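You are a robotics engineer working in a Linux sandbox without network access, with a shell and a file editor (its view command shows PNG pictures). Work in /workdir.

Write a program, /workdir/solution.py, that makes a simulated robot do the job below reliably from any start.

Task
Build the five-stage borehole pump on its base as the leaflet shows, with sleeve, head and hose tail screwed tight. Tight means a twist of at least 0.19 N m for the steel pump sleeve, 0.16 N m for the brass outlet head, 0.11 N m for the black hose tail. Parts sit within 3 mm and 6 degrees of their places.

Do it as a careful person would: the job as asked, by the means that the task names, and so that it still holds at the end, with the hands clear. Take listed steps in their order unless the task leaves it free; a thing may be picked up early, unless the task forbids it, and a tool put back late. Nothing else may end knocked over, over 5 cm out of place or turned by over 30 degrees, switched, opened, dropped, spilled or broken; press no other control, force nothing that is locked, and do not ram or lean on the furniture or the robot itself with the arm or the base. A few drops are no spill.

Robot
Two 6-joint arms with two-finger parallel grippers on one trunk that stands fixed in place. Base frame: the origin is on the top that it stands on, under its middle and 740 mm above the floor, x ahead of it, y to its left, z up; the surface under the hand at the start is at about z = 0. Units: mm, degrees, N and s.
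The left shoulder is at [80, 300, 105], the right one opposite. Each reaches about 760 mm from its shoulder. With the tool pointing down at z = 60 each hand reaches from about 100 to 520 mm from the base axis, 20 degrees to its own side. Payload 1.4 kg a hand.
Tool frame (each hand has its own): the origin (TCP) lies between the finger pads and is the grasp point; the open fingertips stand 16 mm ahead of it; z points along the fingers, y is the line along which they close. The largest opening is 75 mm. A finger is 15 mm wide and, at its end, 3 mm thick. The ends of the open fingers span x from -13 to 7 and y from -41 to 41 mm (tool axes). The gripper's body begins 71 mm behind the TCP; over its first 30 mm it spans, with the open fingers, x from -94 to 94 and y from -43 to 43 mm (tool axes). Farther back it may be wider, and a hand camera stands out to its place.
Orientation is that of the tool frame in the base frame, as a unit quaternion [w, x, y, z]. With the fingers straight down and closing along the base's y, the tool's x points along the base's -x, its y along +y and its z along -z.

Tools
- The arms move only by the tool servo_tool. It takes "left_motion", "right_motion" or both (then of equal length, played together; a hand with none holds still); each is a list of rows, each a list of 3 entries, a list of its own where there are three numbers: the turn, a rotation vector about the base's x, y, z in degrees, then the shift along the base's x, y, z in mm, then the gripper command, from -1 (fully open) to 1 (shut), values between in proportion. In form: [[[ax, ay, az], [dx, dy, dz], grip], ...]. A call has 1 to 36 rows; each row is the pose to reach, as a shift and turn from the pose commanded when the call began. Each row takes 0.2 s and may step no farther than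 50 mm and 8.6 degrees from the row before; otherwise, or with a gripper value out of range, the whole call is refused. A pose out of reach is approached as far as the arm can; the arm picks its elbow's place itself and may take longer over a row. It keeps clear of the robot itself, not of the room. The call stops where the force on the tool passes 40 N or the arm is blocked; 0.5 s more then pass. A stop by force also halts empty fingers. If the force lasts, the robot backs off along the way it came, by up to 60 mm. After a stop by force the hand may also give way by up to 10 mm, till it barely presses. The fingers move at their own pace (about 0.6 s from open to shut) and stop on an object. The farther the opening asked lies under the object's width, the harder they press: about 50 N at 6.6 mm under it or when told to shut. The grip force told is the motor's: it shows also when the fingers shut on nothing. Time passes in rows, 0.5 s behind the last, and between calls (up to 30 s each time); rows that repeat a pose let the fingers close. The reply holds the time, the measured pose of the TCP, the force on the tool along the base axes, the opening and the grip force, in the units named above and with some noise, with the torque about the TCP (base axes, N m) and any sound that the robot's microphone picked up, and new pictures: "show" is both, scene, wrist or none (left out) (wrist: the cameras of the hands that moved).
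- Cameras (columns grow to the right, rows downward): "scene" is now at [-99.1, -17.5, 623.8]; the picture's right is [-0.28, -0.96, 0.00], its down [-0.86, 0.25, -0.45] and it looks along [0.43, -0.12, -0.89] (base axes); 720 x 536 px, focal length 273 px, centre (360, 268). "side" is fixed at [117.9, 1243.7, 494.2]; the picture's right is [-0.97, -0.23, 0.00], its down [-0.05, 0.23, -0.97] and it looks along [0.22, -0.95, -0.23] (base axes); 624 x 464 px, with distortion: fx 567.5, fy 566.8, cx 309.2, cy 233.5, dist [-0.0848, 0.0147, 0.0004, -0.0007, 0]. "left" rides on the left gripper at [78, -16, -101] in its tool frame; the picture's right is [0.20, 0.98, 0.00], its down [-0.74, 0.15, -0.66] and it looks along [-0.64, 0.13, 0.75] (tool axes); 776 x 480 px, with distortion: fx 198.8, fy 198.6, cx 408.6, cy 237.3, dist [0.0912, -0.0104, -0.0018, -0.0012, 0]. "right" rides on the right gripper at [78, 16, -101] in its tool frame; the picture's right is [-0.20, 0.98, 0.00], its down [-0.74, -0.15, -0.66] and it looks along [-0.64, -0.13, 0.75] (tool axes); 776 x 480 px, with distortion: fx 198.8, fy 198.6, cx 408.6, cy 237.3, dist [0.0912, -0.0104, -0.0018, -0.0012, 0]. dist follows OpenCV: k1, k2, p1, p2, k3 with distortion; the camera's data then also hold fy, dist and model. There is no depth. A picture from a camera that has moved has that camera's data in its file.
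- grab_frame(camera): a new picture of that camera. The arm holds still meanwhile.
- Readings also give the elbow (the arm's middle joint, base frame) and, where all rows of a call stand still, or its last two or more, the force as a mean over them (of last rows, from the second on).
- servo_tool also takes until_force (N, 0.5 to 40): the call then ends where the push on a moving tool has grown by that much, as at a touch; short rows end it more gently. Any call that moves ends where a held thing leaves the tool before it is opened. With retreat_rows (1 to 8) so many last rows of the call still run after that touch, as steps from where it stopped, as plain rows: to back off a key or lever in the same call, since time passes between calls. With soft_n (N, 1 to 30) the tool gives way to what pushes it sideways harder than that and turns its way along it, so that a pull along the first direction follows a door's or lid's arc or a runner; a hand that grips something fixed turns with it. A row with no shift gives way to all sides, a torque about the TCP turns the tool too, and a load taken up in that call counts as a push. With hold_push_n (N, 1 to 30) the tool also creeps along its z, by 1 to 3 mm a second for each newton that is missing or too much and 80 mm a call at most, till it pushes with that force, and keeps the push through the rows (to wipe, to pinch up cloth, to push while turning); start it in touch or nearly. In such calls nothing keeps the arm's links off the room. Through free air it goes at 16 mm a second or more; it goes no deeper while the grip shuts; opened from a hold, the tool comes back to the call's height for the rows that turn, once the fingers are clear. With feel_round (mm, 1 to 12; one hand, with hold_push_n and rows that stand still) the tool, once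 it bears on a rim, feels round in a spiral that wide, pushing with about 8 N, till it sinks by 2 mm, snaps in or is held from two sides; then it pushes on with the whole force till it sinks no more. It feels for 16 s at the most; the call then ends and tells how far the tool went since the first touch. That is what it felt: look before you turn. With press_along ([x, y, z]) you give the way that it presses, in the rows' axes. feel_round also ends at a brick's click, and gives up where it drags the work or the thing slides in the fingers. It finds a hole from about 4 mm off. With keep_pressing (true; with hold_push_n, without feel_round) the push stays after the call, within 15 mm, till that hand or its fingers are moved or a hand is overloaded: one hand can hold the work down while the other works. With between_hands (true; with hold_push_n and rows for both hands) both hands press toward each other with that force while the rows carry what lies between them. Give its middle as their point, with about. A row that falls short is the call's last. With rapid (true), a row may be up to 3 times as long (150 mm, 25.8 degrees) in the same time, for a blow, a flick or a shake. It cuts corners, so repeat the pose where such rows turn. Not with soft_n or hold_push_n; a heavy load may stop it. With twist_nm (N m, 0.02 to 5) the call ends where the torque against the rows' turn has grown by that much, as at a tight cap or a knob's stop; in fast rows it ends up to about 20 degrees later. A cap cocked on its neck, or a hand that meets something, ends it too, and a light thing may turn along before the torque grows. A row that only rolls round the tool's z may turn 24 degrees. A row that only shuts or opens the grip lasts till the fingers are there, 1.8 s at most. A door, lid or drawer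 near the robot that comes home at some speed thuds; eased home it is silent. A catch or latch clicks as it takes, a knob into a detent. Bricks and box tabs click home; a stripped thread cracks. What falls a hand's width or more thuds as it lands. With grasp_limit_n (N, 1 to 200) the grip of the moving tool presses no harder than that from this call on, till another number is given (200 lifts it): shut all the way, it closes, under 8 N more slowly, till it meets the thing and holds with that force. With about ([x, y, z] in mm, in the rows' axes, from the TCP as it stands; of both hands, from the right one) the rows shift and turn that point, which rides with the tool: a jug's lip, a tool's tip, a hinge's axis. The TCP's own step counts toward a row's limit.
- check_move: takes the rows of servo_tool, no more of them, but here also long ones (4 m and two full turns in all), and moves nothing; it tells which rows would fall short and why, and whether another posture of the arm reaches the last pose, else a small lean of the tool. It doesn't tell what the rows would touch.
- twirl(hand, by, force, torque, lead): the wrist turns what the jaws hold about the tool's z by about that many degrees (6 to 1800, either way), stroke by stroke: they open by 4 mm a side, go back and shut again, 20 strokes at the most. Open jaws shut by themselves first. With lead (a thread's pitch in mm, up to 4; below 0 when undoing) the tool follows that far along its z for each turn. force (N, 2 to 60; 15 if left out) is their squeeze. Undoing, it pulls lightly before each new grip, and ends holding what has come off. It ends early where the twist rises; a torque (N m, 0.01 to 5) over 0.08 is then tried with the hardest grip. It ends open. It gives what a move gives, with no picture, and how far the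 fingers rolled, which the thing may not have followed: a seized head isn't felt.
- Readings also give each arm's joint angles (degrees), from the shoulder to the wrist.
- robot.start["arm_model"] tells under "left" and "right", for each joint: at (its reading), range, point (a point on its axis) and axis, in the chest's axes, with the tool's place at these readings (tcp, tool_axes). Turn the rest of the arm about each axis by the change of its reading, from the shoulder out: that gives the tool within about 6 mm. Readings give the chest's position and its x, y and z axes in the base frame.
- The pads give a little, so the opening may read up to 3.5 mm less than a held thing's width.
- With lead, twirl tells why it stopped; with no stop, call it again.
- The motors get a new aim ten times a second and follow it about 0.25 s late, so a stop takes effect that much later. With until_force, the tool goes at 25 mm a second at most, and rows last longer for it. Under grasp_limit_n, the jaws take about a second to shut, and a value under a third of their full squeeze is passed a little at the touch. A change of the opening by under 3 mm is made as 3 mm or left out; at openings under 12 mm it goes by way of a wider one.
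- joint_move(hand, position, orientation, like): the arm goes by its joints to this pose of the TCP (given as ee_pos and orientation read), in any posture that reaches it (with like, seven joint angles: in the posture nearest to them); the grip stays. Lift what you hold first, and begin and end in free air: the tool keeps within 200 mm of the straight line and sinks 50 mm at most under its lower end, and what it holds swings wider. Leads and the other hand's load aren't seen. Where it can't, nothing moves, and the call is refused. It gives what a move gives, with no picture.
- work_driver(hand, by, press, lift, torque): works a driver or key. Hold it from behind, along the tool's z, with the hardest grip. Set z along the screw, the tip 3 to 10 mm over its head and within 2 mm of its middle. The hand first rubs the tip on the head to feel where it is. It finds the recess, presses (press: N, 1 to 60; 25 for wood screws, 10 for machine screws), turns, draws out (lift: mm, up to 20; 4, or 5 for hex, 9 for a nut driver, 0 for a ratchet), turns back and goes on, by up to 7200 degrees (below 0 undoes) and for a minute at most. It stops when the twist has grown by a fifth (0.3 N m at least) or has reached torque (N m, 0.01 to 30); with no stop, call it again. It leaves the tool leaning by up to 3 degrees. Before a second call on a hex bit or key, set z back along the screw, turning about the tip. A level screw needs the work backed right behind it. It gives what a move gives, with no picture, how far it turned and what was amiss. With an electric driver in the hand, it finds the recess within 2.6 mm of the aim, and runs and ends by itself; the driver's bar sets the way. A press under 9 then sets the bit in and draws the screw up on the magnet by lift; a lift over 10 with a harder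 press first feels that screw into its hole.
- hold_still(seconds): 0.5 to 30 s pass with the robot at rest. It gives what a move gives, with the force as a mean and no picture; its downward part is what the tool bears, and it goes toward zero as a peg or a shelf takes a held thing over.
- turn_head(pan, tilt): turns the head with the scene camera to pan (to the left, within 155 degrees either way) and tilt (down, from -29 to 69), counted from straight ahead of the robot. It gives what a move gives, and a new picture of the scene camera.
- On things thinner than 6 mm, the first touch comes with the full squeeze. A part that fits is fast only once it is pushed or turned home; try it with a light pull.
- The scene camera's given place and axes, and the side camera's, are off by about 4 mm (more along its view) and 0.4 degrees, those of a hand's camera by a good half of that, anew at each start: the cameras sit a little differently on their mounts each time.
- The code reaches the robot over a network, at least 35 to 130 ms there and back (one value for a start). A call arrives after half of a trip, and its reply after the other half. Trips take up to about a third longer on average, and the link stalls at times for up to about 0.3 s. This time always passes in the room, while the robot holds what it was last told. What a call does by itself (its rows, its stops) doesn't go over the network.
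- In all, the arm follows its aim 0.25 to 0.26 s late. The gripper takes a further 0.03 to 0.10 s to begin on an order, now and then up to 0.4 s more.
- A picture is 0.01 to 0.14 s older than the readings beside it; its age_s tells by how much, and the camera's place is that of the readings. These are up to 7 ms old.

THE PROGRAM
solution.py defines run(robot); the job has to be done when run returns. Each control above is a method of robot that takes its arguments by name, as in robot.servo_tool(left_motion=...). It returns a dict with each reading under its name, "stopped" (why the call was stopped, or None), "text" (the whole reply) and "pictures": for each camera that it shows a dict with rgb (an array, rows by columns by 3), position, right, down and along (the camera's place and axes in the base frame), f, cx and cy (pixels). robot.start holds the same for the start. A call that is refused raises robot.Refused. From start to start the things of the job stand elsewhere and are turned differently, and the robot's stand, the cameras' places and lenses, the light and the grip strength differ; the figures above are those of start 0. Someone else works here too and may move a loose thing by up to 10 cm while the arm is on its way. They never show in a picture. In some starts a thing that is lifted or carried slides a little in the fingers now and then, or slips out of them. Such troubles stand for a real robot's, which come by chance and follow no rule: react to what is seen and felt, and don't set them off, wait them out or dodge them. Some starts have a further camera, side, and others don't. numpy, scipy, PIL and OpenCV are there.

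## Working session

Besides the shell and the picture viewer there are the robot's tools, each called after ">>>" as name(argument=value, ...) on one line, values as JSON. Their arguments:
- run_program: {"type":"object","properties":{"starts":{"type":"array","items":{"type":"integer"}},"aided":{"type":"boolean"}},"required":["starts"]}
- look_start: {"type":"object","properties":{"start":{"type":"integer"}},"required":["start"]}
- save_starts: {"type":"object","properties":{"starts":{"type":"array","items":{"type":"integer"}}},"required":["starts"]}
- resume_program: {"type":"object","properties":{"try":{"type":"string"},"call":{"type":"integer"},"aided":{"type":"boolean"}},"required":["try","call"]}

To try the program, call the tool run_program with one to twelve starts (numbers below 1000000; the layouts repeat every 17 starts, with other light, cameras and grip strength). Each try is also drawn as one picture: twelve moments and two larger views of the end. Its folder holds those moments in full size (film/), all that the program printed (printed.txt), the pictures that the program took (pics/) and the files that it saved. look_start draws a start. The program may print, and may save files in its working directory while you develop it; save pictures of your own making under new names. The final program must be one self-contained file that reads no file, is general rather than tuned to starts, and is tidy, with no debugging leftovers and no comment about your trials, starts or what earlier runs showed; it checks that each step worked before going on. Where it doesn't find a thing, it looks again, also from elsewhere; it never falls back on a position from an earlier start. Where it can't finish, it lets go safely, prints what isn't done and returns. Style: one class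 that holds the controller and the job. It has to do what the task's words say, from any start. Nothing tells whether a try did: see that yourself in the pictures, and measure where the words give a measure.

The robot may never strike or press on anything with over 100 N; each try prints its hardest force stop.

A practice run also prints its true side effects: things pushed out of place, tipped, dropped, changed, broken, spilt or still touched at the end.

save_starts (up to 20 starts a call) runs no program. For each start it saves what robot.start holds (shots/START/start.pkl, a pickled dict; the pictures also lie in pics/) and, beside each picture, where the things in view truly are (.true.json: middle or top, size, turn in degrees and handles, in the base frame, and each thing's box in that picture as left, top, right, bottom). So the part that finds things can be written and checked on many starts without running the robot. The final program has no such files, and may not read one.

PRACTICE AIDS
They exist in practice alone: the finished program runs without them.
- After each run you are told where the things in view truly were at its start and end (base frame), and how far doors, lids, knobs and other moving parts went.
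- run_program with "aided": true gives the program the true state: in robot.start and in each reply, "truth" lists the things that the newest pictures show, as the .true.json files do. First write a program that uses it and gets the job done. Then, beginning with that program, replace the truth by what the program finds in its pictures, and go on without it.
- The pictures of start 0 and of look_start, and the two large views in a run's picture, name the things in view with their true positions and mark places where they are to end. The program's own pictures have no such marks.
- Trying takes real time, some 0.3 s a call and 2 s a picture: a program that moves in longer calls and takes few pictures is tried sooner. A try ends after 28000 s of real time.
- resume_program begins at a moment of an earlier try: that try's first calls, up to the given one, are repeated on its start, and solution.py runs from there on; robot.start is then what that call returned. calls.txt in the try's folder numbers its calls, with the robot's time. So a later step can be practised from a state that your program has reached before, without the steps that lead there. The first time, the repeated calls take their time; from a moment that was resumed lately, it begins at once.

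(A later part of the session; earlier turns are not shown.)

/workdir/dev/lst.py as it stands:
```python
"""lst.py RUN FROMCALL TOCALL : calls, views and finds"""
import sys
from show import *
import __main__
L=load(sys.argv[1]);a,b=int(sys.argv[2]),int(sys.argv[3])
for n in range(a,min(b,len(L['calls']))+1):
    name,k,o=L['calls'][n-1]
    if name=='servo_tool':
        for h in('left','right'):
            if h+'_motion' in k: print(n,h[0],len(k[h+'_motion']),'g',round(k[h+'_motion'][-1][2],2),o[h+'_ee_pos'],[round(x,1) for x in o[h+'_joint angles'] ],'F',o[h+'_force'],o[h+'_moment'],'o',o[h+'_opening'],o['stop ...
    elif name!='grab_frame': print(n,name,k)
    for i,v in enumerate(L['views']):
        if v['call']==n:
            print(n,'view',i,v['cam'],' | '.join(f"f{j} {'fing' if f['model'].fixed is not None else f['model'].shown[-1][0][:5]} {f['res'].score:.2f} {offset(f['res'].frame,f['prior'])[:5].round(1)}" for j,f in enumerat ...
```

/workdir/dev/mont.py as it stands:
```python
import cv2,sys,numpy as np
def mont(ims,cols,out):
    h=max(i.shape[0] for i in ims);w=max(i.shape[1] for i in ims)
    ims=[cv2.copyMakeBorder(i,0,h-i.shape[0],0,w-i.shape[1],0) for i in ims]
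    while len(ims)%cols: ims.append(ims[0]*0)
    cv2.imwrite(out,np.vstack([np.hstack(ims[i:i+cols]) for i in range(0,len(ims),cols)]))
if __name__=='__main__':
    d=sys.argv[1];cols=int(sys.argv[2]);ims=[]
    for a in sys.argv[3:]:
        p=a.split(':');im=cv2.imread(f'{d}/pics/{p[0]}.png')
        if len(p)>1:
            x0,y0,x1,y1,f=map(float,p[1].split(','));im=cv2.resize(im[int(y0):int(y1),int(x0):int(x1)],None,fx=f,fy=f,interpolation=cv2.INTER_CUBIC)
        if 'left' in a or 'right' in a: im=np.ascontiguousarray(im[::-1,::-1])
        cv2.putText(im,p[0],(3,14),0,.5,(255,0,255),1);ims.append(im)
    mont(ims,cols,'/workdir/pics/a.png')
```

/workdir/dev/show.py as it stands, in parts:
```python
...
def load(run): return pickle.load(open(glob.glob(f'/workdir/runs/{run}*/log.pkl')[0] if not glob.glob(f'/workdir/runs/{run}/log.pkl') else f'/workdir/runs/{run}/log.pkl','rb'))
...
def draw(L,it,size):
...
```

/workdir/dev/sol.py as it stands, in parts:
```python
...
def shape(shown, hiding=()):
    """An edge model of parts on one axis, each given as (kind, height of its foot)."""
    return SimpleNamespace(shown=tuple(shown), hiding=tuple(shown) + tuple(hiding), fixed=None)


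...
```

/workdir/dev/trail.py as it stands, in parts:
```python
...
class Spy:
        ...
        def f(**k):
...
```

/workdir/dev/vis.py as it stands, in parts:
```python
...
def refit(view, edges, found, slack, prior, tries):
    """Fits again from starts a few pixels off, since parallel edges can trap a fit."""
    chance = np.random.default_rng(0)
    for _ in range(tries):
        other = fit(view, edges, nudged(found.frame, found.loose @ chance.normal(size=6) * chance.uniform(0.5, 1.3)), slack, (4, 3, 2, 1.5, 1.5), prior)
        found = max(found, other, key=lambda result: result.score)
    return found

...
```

View /workdir/pics/a.png

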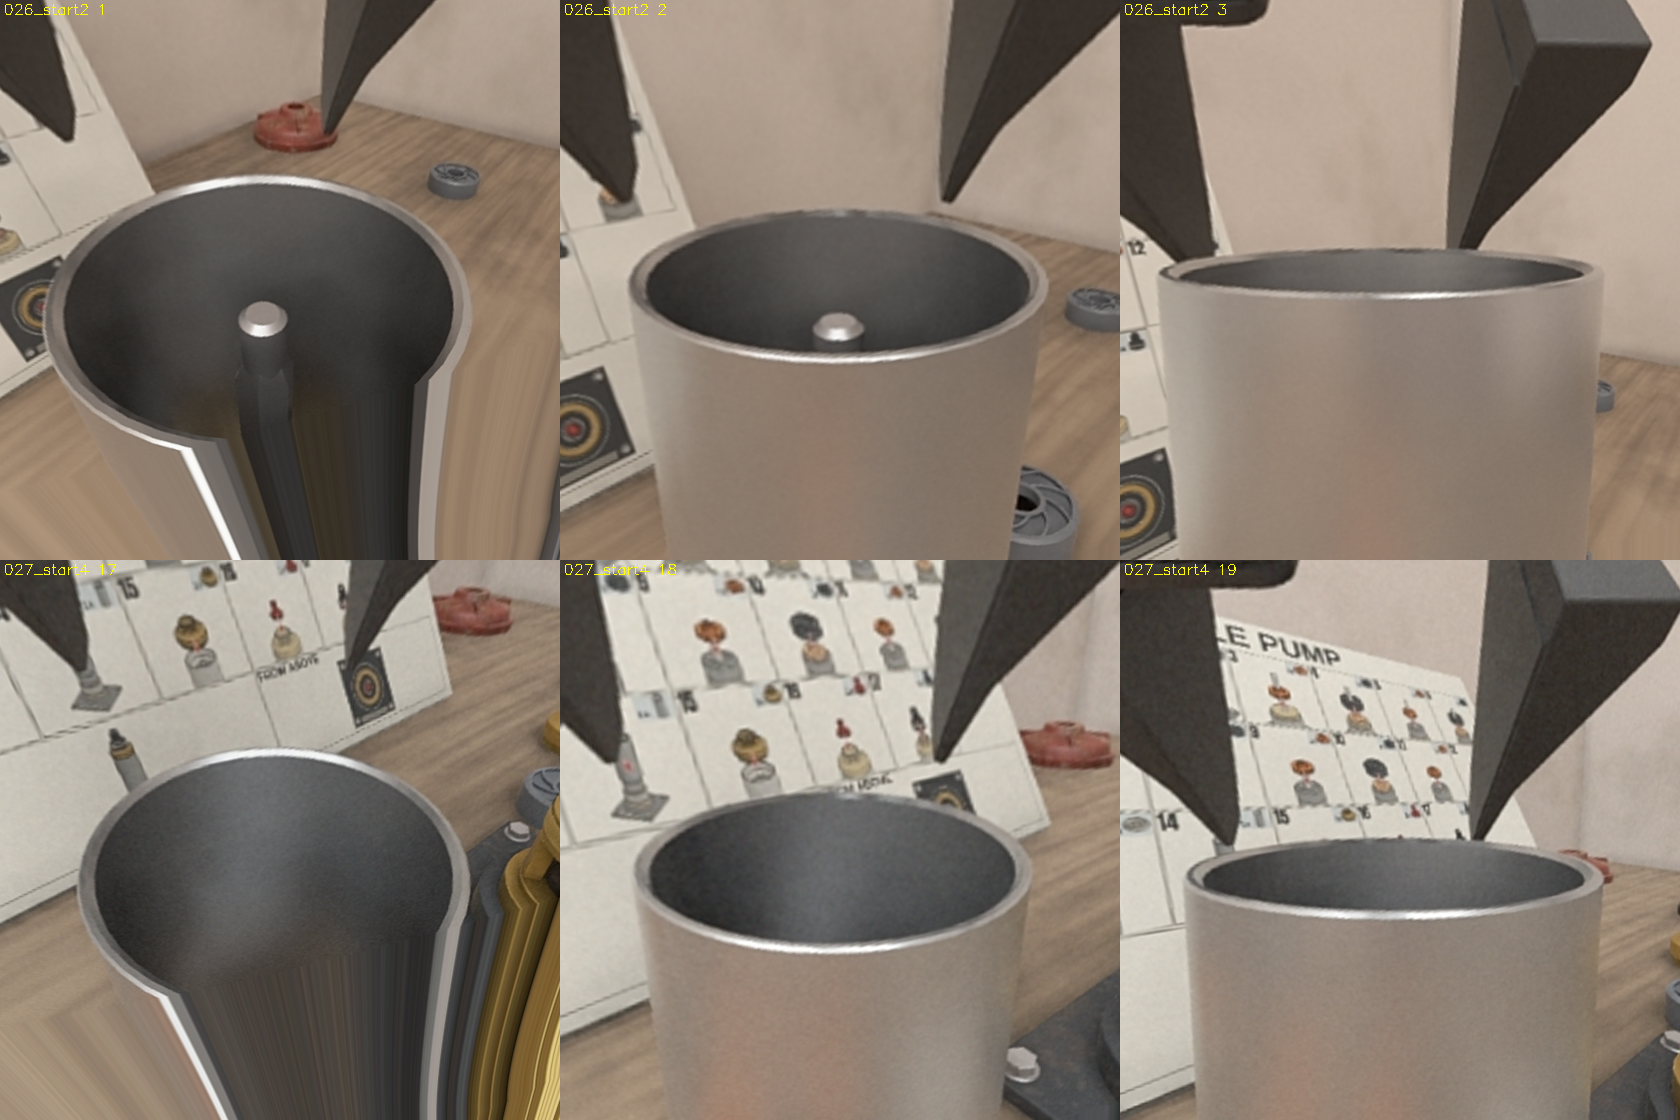

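```bash
cd /workdir/dev
cat dims.py | head -50; python3 lst.py 023_start0 186 216 | grep view | cut -c1-150; cat > t33.py <<'E'
from show import *
ims=[]
for run,items in (('023_start1',['f37','f38','f44','f46']),('023_start2',['f39','f41','f46','f44'])):
    L=load(run)
    ims+=[draw(L,it,420) for it in items]
L=load('023_start5');ims+=[draw(L,it,420) for it in ('w60','f45')]
L=load('023_start8');ims+=[draw(L,it,420) for it in ('f16',)]
mont([i[:,:420] if i.shape[1]==420 else i[:,100:520] for i in ims],4,'/workdir/pics/a.png')
E
python3 t33.py
```

```text
"""dims.py KIND FIT(0/1) RUN... : fits a profile to logged views and draws overlays"""
from show import *
import sol
kind=sys.argv[1];doit=int(sys.argv[2]);items=[]
for run in sys.argv[3:]:
    run,*only=run.split(':');L=load(run);seen=set()
    for f in L['finds']:
        m=f['model']
        if m.fixed is None and len(m.shown)==1 and m.shown[0][0]==kind and (f['view'] not in seen) and (not only or str(f['view']) in only):
            seen.add(f['view']);v=view_of(L,f['view'],f);P=f['prior']@pose(UP*m.shown[0][1])
            items.append(SimpleNamespace(v=v,prior=P,tag=f"{run[:3]}.{run.split('start')[1]} v{f['view']}",sl=max(f['slack'][0],3)))
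def reset(pr): sol.PROFILES[kind]=tuple((float(r),float(z),int(e)) for r,z,e in pr);sol.section.cache_clear()
for it in items:
    it.slack=[it.sl,it.sl,3,1,1,1 if kind=='sleeve' else .01];it.res=find(it.v,lone(kind),it.prior,it.slack,tries=10)
good=[it for it in items if it.res.score>.3]
P0=np.array(PROFILES[kind],float);P=P0.copy();n=len(P)
# tie equal neighbours
ids=np.arange(2*n).reshape(n,2)
for c in (0,1):
    for i in range(1,n):
        if P[i,c]==P[i-1,c]: ids[i,c]=ids[i-1,c]
sig=np.ones((n,2))*.7;sig[P[:,0]==0,0]=.001;sig[P[:,1]==0,1]=.001;sig[P[:,0]==P[:,0].max(),0]=.08;sig[P[:,1]==P[:,1].max(),1]=.2
for rnd in range(6*doit):
    H=np.zeros((2*n,2*n));g=np.zeros(2*n)
    for it in good:
        it.res=fit(it.v,lone(kind),it.res.frame,it.prior,it.slack);F=it.res.frame
        pts,px,nm=in_picture(it.v,edges(lone(kind),it.v,F),F);gap,cl=nearest_edges(it.v,px,nm,3 if rnd<2 else 1.8)
        pull=((project(it.v,pts+.01*np.eye(3)[:,None])-px)*nm).sum(2).T/.01
        Jp=np.c_[pull,np.radians(np.cross(pts-F[:3,3],pull))];loc=apply(inv(F),pts);rz=np.c_[norm(loc[:,:2],axis=1),loc[:,2]]
        A,B=P[:-1,:2],P[1:,:2];t=np.clip(((rz[:,None]-A)*(B-A)).sum(2)/np.maximum(((B-A)**2).sum(1),1e-9),0,1)
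        k=norm(A+t[...,None]*(B-A)-rz[:,None],axis=2).argmin(1);t=t[np.arange(len(k)),k]
        dr=(pull*(unit(loc*[1,1,0])@F[:3,:3].T)).sum(1);dz=pull@F[:3,2];Jd=np.zeros((len(k),2*n))
        for kk,w in((k,1-t),(k+1,t)):
            np.add.at(Jd,(np.arange(len(k)),ids[kk,0]),w*dr);np.add.at(Jd,(np.arange(len(k)),ids[kk,1]),w*dz)
        w=cl/(1+(gap/(2 if rnd<2 else 1))**2)**2;S=np.diag(1/np.array(it.slack)**2)
        Hpp=Jp.T@(w[:,None]*Jp)+S;Hpd=Jp.T@(w[:,None]*Jd);gp=Jp.T@(w*gap)-S@offset(F,it.prior)
        H+=Jd.T@(w[:,None]*Jd)-Hpd.T@inv(Hpp)@Hpd;g+=Jd.T@(w*gap)-Hpd.T@inv(Hpp)@gp
    W=np.full(2*n,1e-6);d=np.zeros(2*n);np.maximum.at(W,ids.ravel(),8/sig.ravel()**2);d[ids.ravel()]=(P-P0)[:,:2].ravel()
    st=np.linalg.solve(H+np.diag(W),g-W*d);P[:,:2]+=st[ids];reset(P)
if doit: print(f'    "{kind}": ('+', '.join(f'({round(r,1):g}, {round(z,1)+0:g}, {int(e)})' for r,z,e in P)+'),')
ims=[]
for it in items:
    r=fit(it.v,lone(kind),it.res.frame,it.prior,it.slack);F=r.frame
    print(it.tag,round(it.res.score,2),round(r.score,2),offset(F,it.prior).round(1),'z',F[2,3].round(1),end=' | ')
    ims.append(zoom(it.v,middle(kind,F),max(2*radius(kind),height(kind))*1.3,300,[in_picture(it.v,edges(lone(kind),it.v,F),F)[0]],f'{it.tag} {r.score:.2f}',True))
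print()
mont(ims[:12],6,f'/workdir/pics/d_{kind}.png')
188 view 43 scene 
190 view 44 left f32 head 0.54 [-0.6 -1.3 -2.8 -0.4 -0.8]
196 view 45 left f33 head 0.53 [-1.2  0.2  0.1 -0.2  0.8]
199 view 46 left f34 head 0.51 [-0.4  0.6  0.5 -0.1 -0.2]
201 view 47 left f35 head 0.50 [ 0.2  0.4 -0.3 -0.1  0.1] | f36 sleev 0.72 [ 3.8  2.4  1.8 -0.1  0.1]
202 view 48 right f37 head 0.46 [-1.2  0.1 -4.2 -0.8  0.6] | f38 sleev 0.60 [ 1.4 -0.1 -1.2 -1.2  0.9]
204 view 49 left f39 head 0.52 [ 0.2  0.3 -0.2 -0.1 -0. ] | f40 sleev 0.71 [-1.  -0.4 -0.8 -0.1  0.5]
205 view 50 right f41 head 0.50 [ 3.4  1.9 -1.4  0.4  0.4] | f42 sleev 0.62 [ 0.6 -0.9  0.  -0.3 -0.1]
207 view 51 right 
210 view 52 right 
213 view 53 left f43 head 0.43 [ 3.3  4.5 -4.1 -0.7 -2.9] | f44 sleev 0.63 [ 1.9  1.7  0.8 -0.  -0.1]
214 view 54 right f45 head 0.29 [ 2.1  1.4 -7.4 -0.2  1.1] | f46 sleev 0.70 [ 0.1 -1.2 -0.8 -0.2 -0.1]
```

View /workdir/pics/a.png

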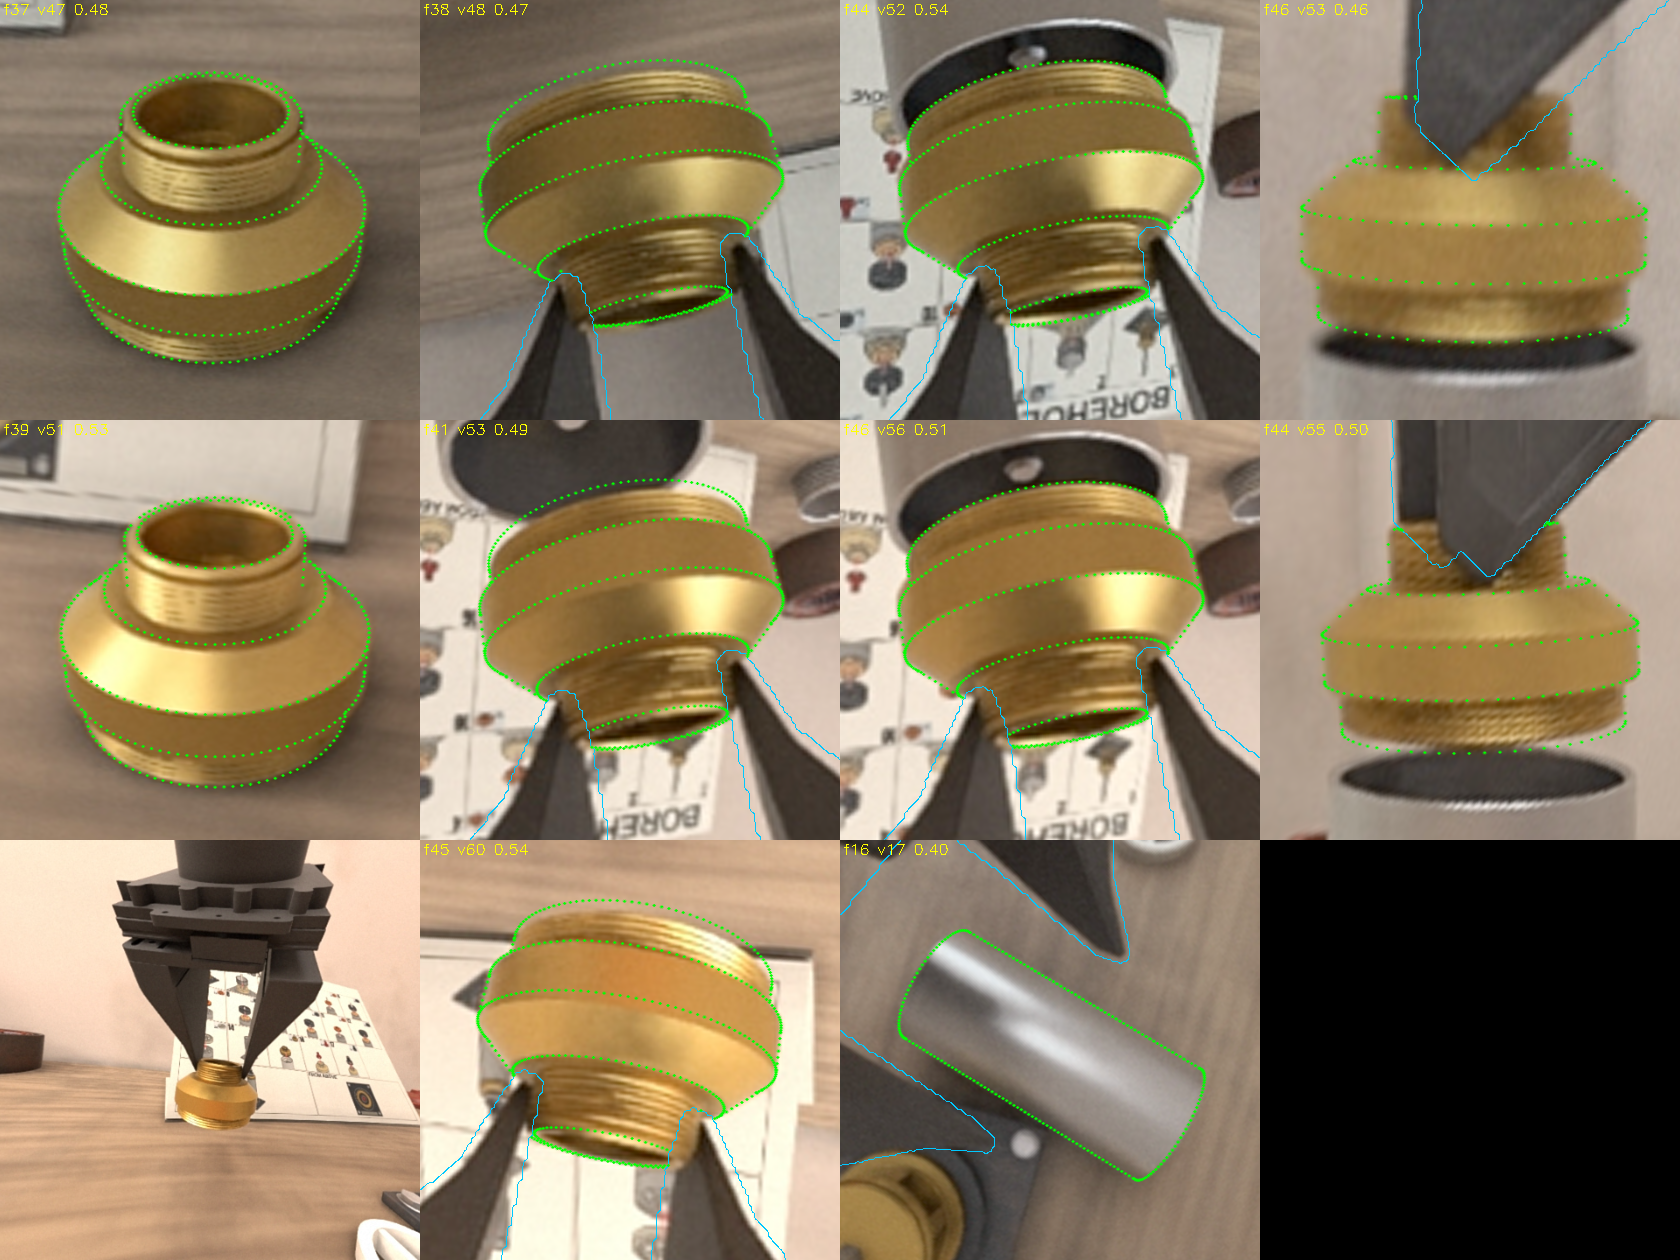

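```bash
cd /workdir/dev; python3 lst.py 023_start8 30 142 | grep "view" | grep -v "scene $" | cut -c1-120 | sed -n '1,3p;22,40p'; python3 lst.py 023_start5 225 246 | cut -c1-170; python3 - <<'E'
from show import *
L=load('023_start5');print([ (t['centre'],t['tilt'],t['yaw']) for t in L['views'][61]['truth'] if 'head' in t['name']])
L8=load('023_start8');fs=[j for j,f in enumerate(L8['finds']) if f['model'].fixed is None and f['model'].shown[-1][0]=='head']
ims=[draw(L,'w61',480),draw(L,'w62',480)]
mont(ims,2,'/workdir/pics/b.png')
a=cv2.imread('/workdir/pics/b.png');b=np.hstack([draw(L8,f'f{j}:150',400) for j in fs[:2]]+[draw(L8,'f17:200',400)]);b=cv2.copyMakeBorder(b,0,0,0,max(0,a.shape[1]-b.shape[1]),0)
cv2.imwrite('/workdir/pics/a.png',np.vstack([a,b[:,:a.shape[1]]]))
E
```

```text
31 view 15 right f15 shaft 0.60 [ 0.1 -1.9 -3.1 -0.6 -0. ]
35 view 17 right f16 sleev 0.40 [4.7 2.9 4.1 0.1 0.3]
39 view 19 right f17 sleev 0.24 [4.2 1.6 4.  0.  0. ]
128 view 52 right f36 diffu 0.49 [-1.4 -0.4 -0.8  0.1  1.4]
136 view 54 right f37 head 0.40 [ 1.9 -1.1 -0.8 -0.2 -1. ]
140 view 56 right f38 head 0.38 [ 1.4 -1.3 -0.3 -0.2 -1. ]
225 r 10 g -1.0 [363.5, -99.3, 184.9] [21.1, 4.0, 0.0, 92.3, 59.5, 51.1, -50.5] F [1.0, 0.3, 1.0] [-0.05, -0.03, -0.03] o 74.4 
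226 r 18 g -1.0 [265.2, -355.1, 358.6] [-13.6, -44.6, 0.0, 99.8, 54.8, 91.9, 0.3] F [-0.3, 0.7, 0.5] [0.04, 0.02, 0.04] o 74.4 
227 view 58 scene 
228 l 14 g -1.0 [447.4, 157.1, 102.7] [18.0, -0.2, 0.0, 121.8, 8.9, 84.9, 1.6] F [0.0, -0.4, 1.3] [0.04, 0.01, -0.01] o 74.8 
229 view 59 left f44 head 0.54 [-4.4 -3.1 -2.4 -0.2 -0.7]
230 l 5 g -0.41 [444.3, 156.5, 68.8] [18.8, 1.7, 0.0, 128.7, -0.8, 85.9, 0.0] F [0.8, 0.4, 1.5] [0.03, 0.02, -0.03] o 52.8 
231 l 4 g -0.41 [443.7, 157.4, 60.3] [18.6, 2.6, 0.0, 129.9, -2.8, 85.8, 0.4] F [0.3, -0.1, 1.1] [0.01, 0.02, 0.01] o 52.8 
232 l 3 g 1.0 [444.4, 157.4, 61.0] [18.6, 2.5, 0.0, 129.9, -2.8, 85.8, 0.4] F [0.3, -0.2, 1.3] [0.12, -0.01, 0.03] o 33.2 
233 l 5 g 1.0 [448.0, 156.7, 79.0] [18.5, 1.0, 0.0, 127.6, 0.0, 85.7, 0.6] F [-0.5, 0.2, -4.8] [-0.01, -0.07, -0.02] o 33.2 
234 l 4 g 1.0 [446.8, 155.8, 105.5] [18.7, -1.5, 0.0, 123.6, 6.5, 85.9, 0.5] F [0.3, 0.6, -4.6] [0.0, -0.02, 0.01] o 33.2 
235 view 60 left f45 head 0.54 [ 1.  -0.  -2.8 -0.  -1.4]
236 l 18 g 1.0 [438.4, 73.3, 240.1] [29.5, -4.8, 0.0, 103.4, 19.2, 86.6, 1.4] F [-0.4, -0.4, -1.1] [-0.03, -0.04, -0.01] o 0.0 stopped in row 5 (left hand): the held thin
237 l 14 g 1.0 [253.5, 362.3, 334.2] [-21.3, -45.2, 0.0, 101.8, 58.5, 85.0, -3.2] F [0.0, 0.0, 0.5] [-0.02, -0.08, -0.03] o 0.0 
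238 view 61 scene 
239 l 14 g -1.0 [399.1, 104.7, 90.9] [28.8, -3.0, 0.0, 125.9, 9.7, 87.8, 1.6] F [-0.4, 0.1, 0.4] [0.05, 0.02, -0.01] o 74.4 
240 view 62 left f46 head 0.31 [ 5.  -5.6 -3.2  0.   0.2]
241 l 16 g -1.0 [260.6, 353.7, 356.4] [-15.2, -45.2, 0.0, 99.8, 55.9, 89.4, -1.3] F [0.1, -0.4, -1.7] [-0.02, -0.01, -0.02] o 74.4 
242 view 63 scene 
243 l 15 g -1.0 [399.6, 99.7, 98.8] [28.2, -3.6, 0.0, 125.6, 9.3, 84.9, 1.7] F [0.7, -0.2, 0.8] [-0.01, -0.01, 0.01] o 74.4 
244 view 64 left f47 head 0.37 [-11.6  -2.3   9.8  -0.2  -0.2]
245 l 16 g -1.0 [261.0, 355.6, 357.8] [-15.5, -45.3, 0.0, 100.0, 55.3, 89.6, -1.5] F [0.1, 0.9, -1.5] [0.01, -0.03, 0.01] o 74.4 
246 view 65 scene 
[]
```

View /workdir/pics/a.png

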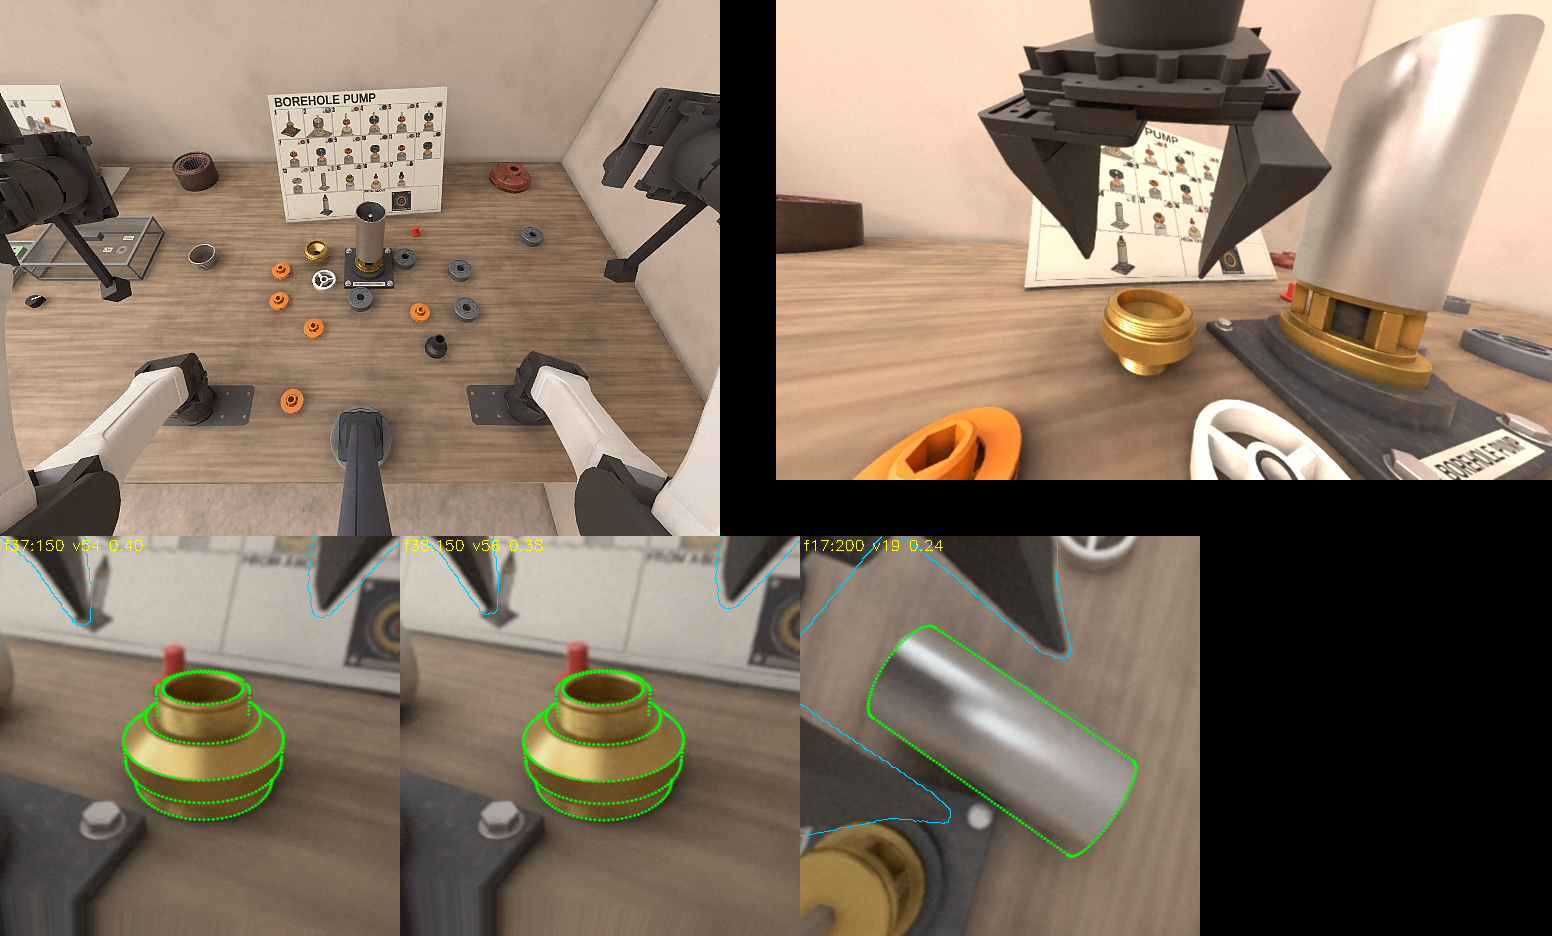

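```bash
cd /workdir/runs; for d in 01[3-6]_* 022_* 023_*; do echo "$d picks $(grep -c 'pick ' $d/out.txt) fails $(grep -c 'PICK FAILED' $d/out.txt) slips: $(grep -B3 'left the tool' $d/out.txt | grep -o 'pick [a-z]*' | tr '\n' ' ')"; done; cat 023_start5/printed.txt | tail -5; python3 - <<'E'
import pickle,glob
for r in sorted(glob.glob('/workdir/runs/0*_start*/log.pkl')):
    if r.split('/')[3]<'013': continue
    L=pickle.load(open(r,'rb'))
    C=L.get('calls') if isinstance(L,dict) else None
    for n,(name,k,o) in enumerate(C or []):
        if o.get('stopped') and 'left the tool' in o['stopped']:
            h='left' if 'left hand' in o['stopped'] else 'right'
            p=[c for c in C[:n] if h+'_ee_pos' in c[2]][-1][2]
            if p[h+'_ee_pos'][2]<200: print(r.split('/')[3],n+1,o['stopped'][:20],len(k[h+'_motion']),p[h+'_ee_pos'],o[h+'_ee_pos'],p[h+'_opening'],[ (a,b) for a,b in o.items() if 'sound' in a or 'hear' in a])
E
```

```text
013_start10 picks 0 fails 0 slips: 
013_start2 picks 0 fails 0 slips: 
014_start0 picks 2 fails 0 slips: 
014_start10 picks 3 fails 0 slips: 
014_start4 picks 0 fails 0 slips: 
015_start0 picks 0 fails 0 slips: 
015_start10 picks 0 fails 0 slips: 
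015_start2 picks 1 fails 0 slips: pick failed 
015_start4 picks 4 fails 0 slips: 
016_start0 picks 13 fails 0 slips: 
016_start10 picks 16 fails 1 slips: pick impeller 
016_start15 picks 9 fails 0 slips: 
016_start4 picks 10 fails 1 slips: 
022_start0 picks 14 fails 0 slips: 
022_start15 picks 13 fails 0 slips: pick strainer 
022_start3 picks 13 fails 0 slips: 
022_start4 picks 17 fails 1 slips: pick impeller 
023_start0 picks 2 fails 0 slips: 
023_start1 picks 4 fails 0 slips: 
023_start2 picks 3 fails 0 slips: 
023_start3 picks 4 fails 0 slips: 
023_start5 picks 8 fails 4 slips: pick sleeve pick sleeve pick head 
023_start8 picks 24 fails 16 slips: 
015_start2 271 stopped in row 5 (le 5 [229.8, 145.7, 35.6] [229.3, 145.8, 50.6] 15.7 []
016_start10 195 stopped in row 6 (ri 15 [174.6, 212.2, 76.3] [295.3, 152.8, 205.7] 15.7 [('heard', 'thud')]
022_start15 47 stopped in row 4 (ri 4 [426.4, 150.3, 53.0] [428.4, 153.0, 82.2] 58.6 []
022_start4 352 stopped in row 4 (le 23 [574.7, 192.1, 70.0] [572.1, 192.7, 171.1] 15.8 []
023_start5 68 stopped in row 4 (le 6 [266.5, 322.6, 48.7] [261.5, 320.8, 96.4] 59.6 []
023_start5 236 stopped in row 5 (le 18 [446.8, 155.8, 105.5] [438.4, 73.3, 240.1] 33.2 []
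```

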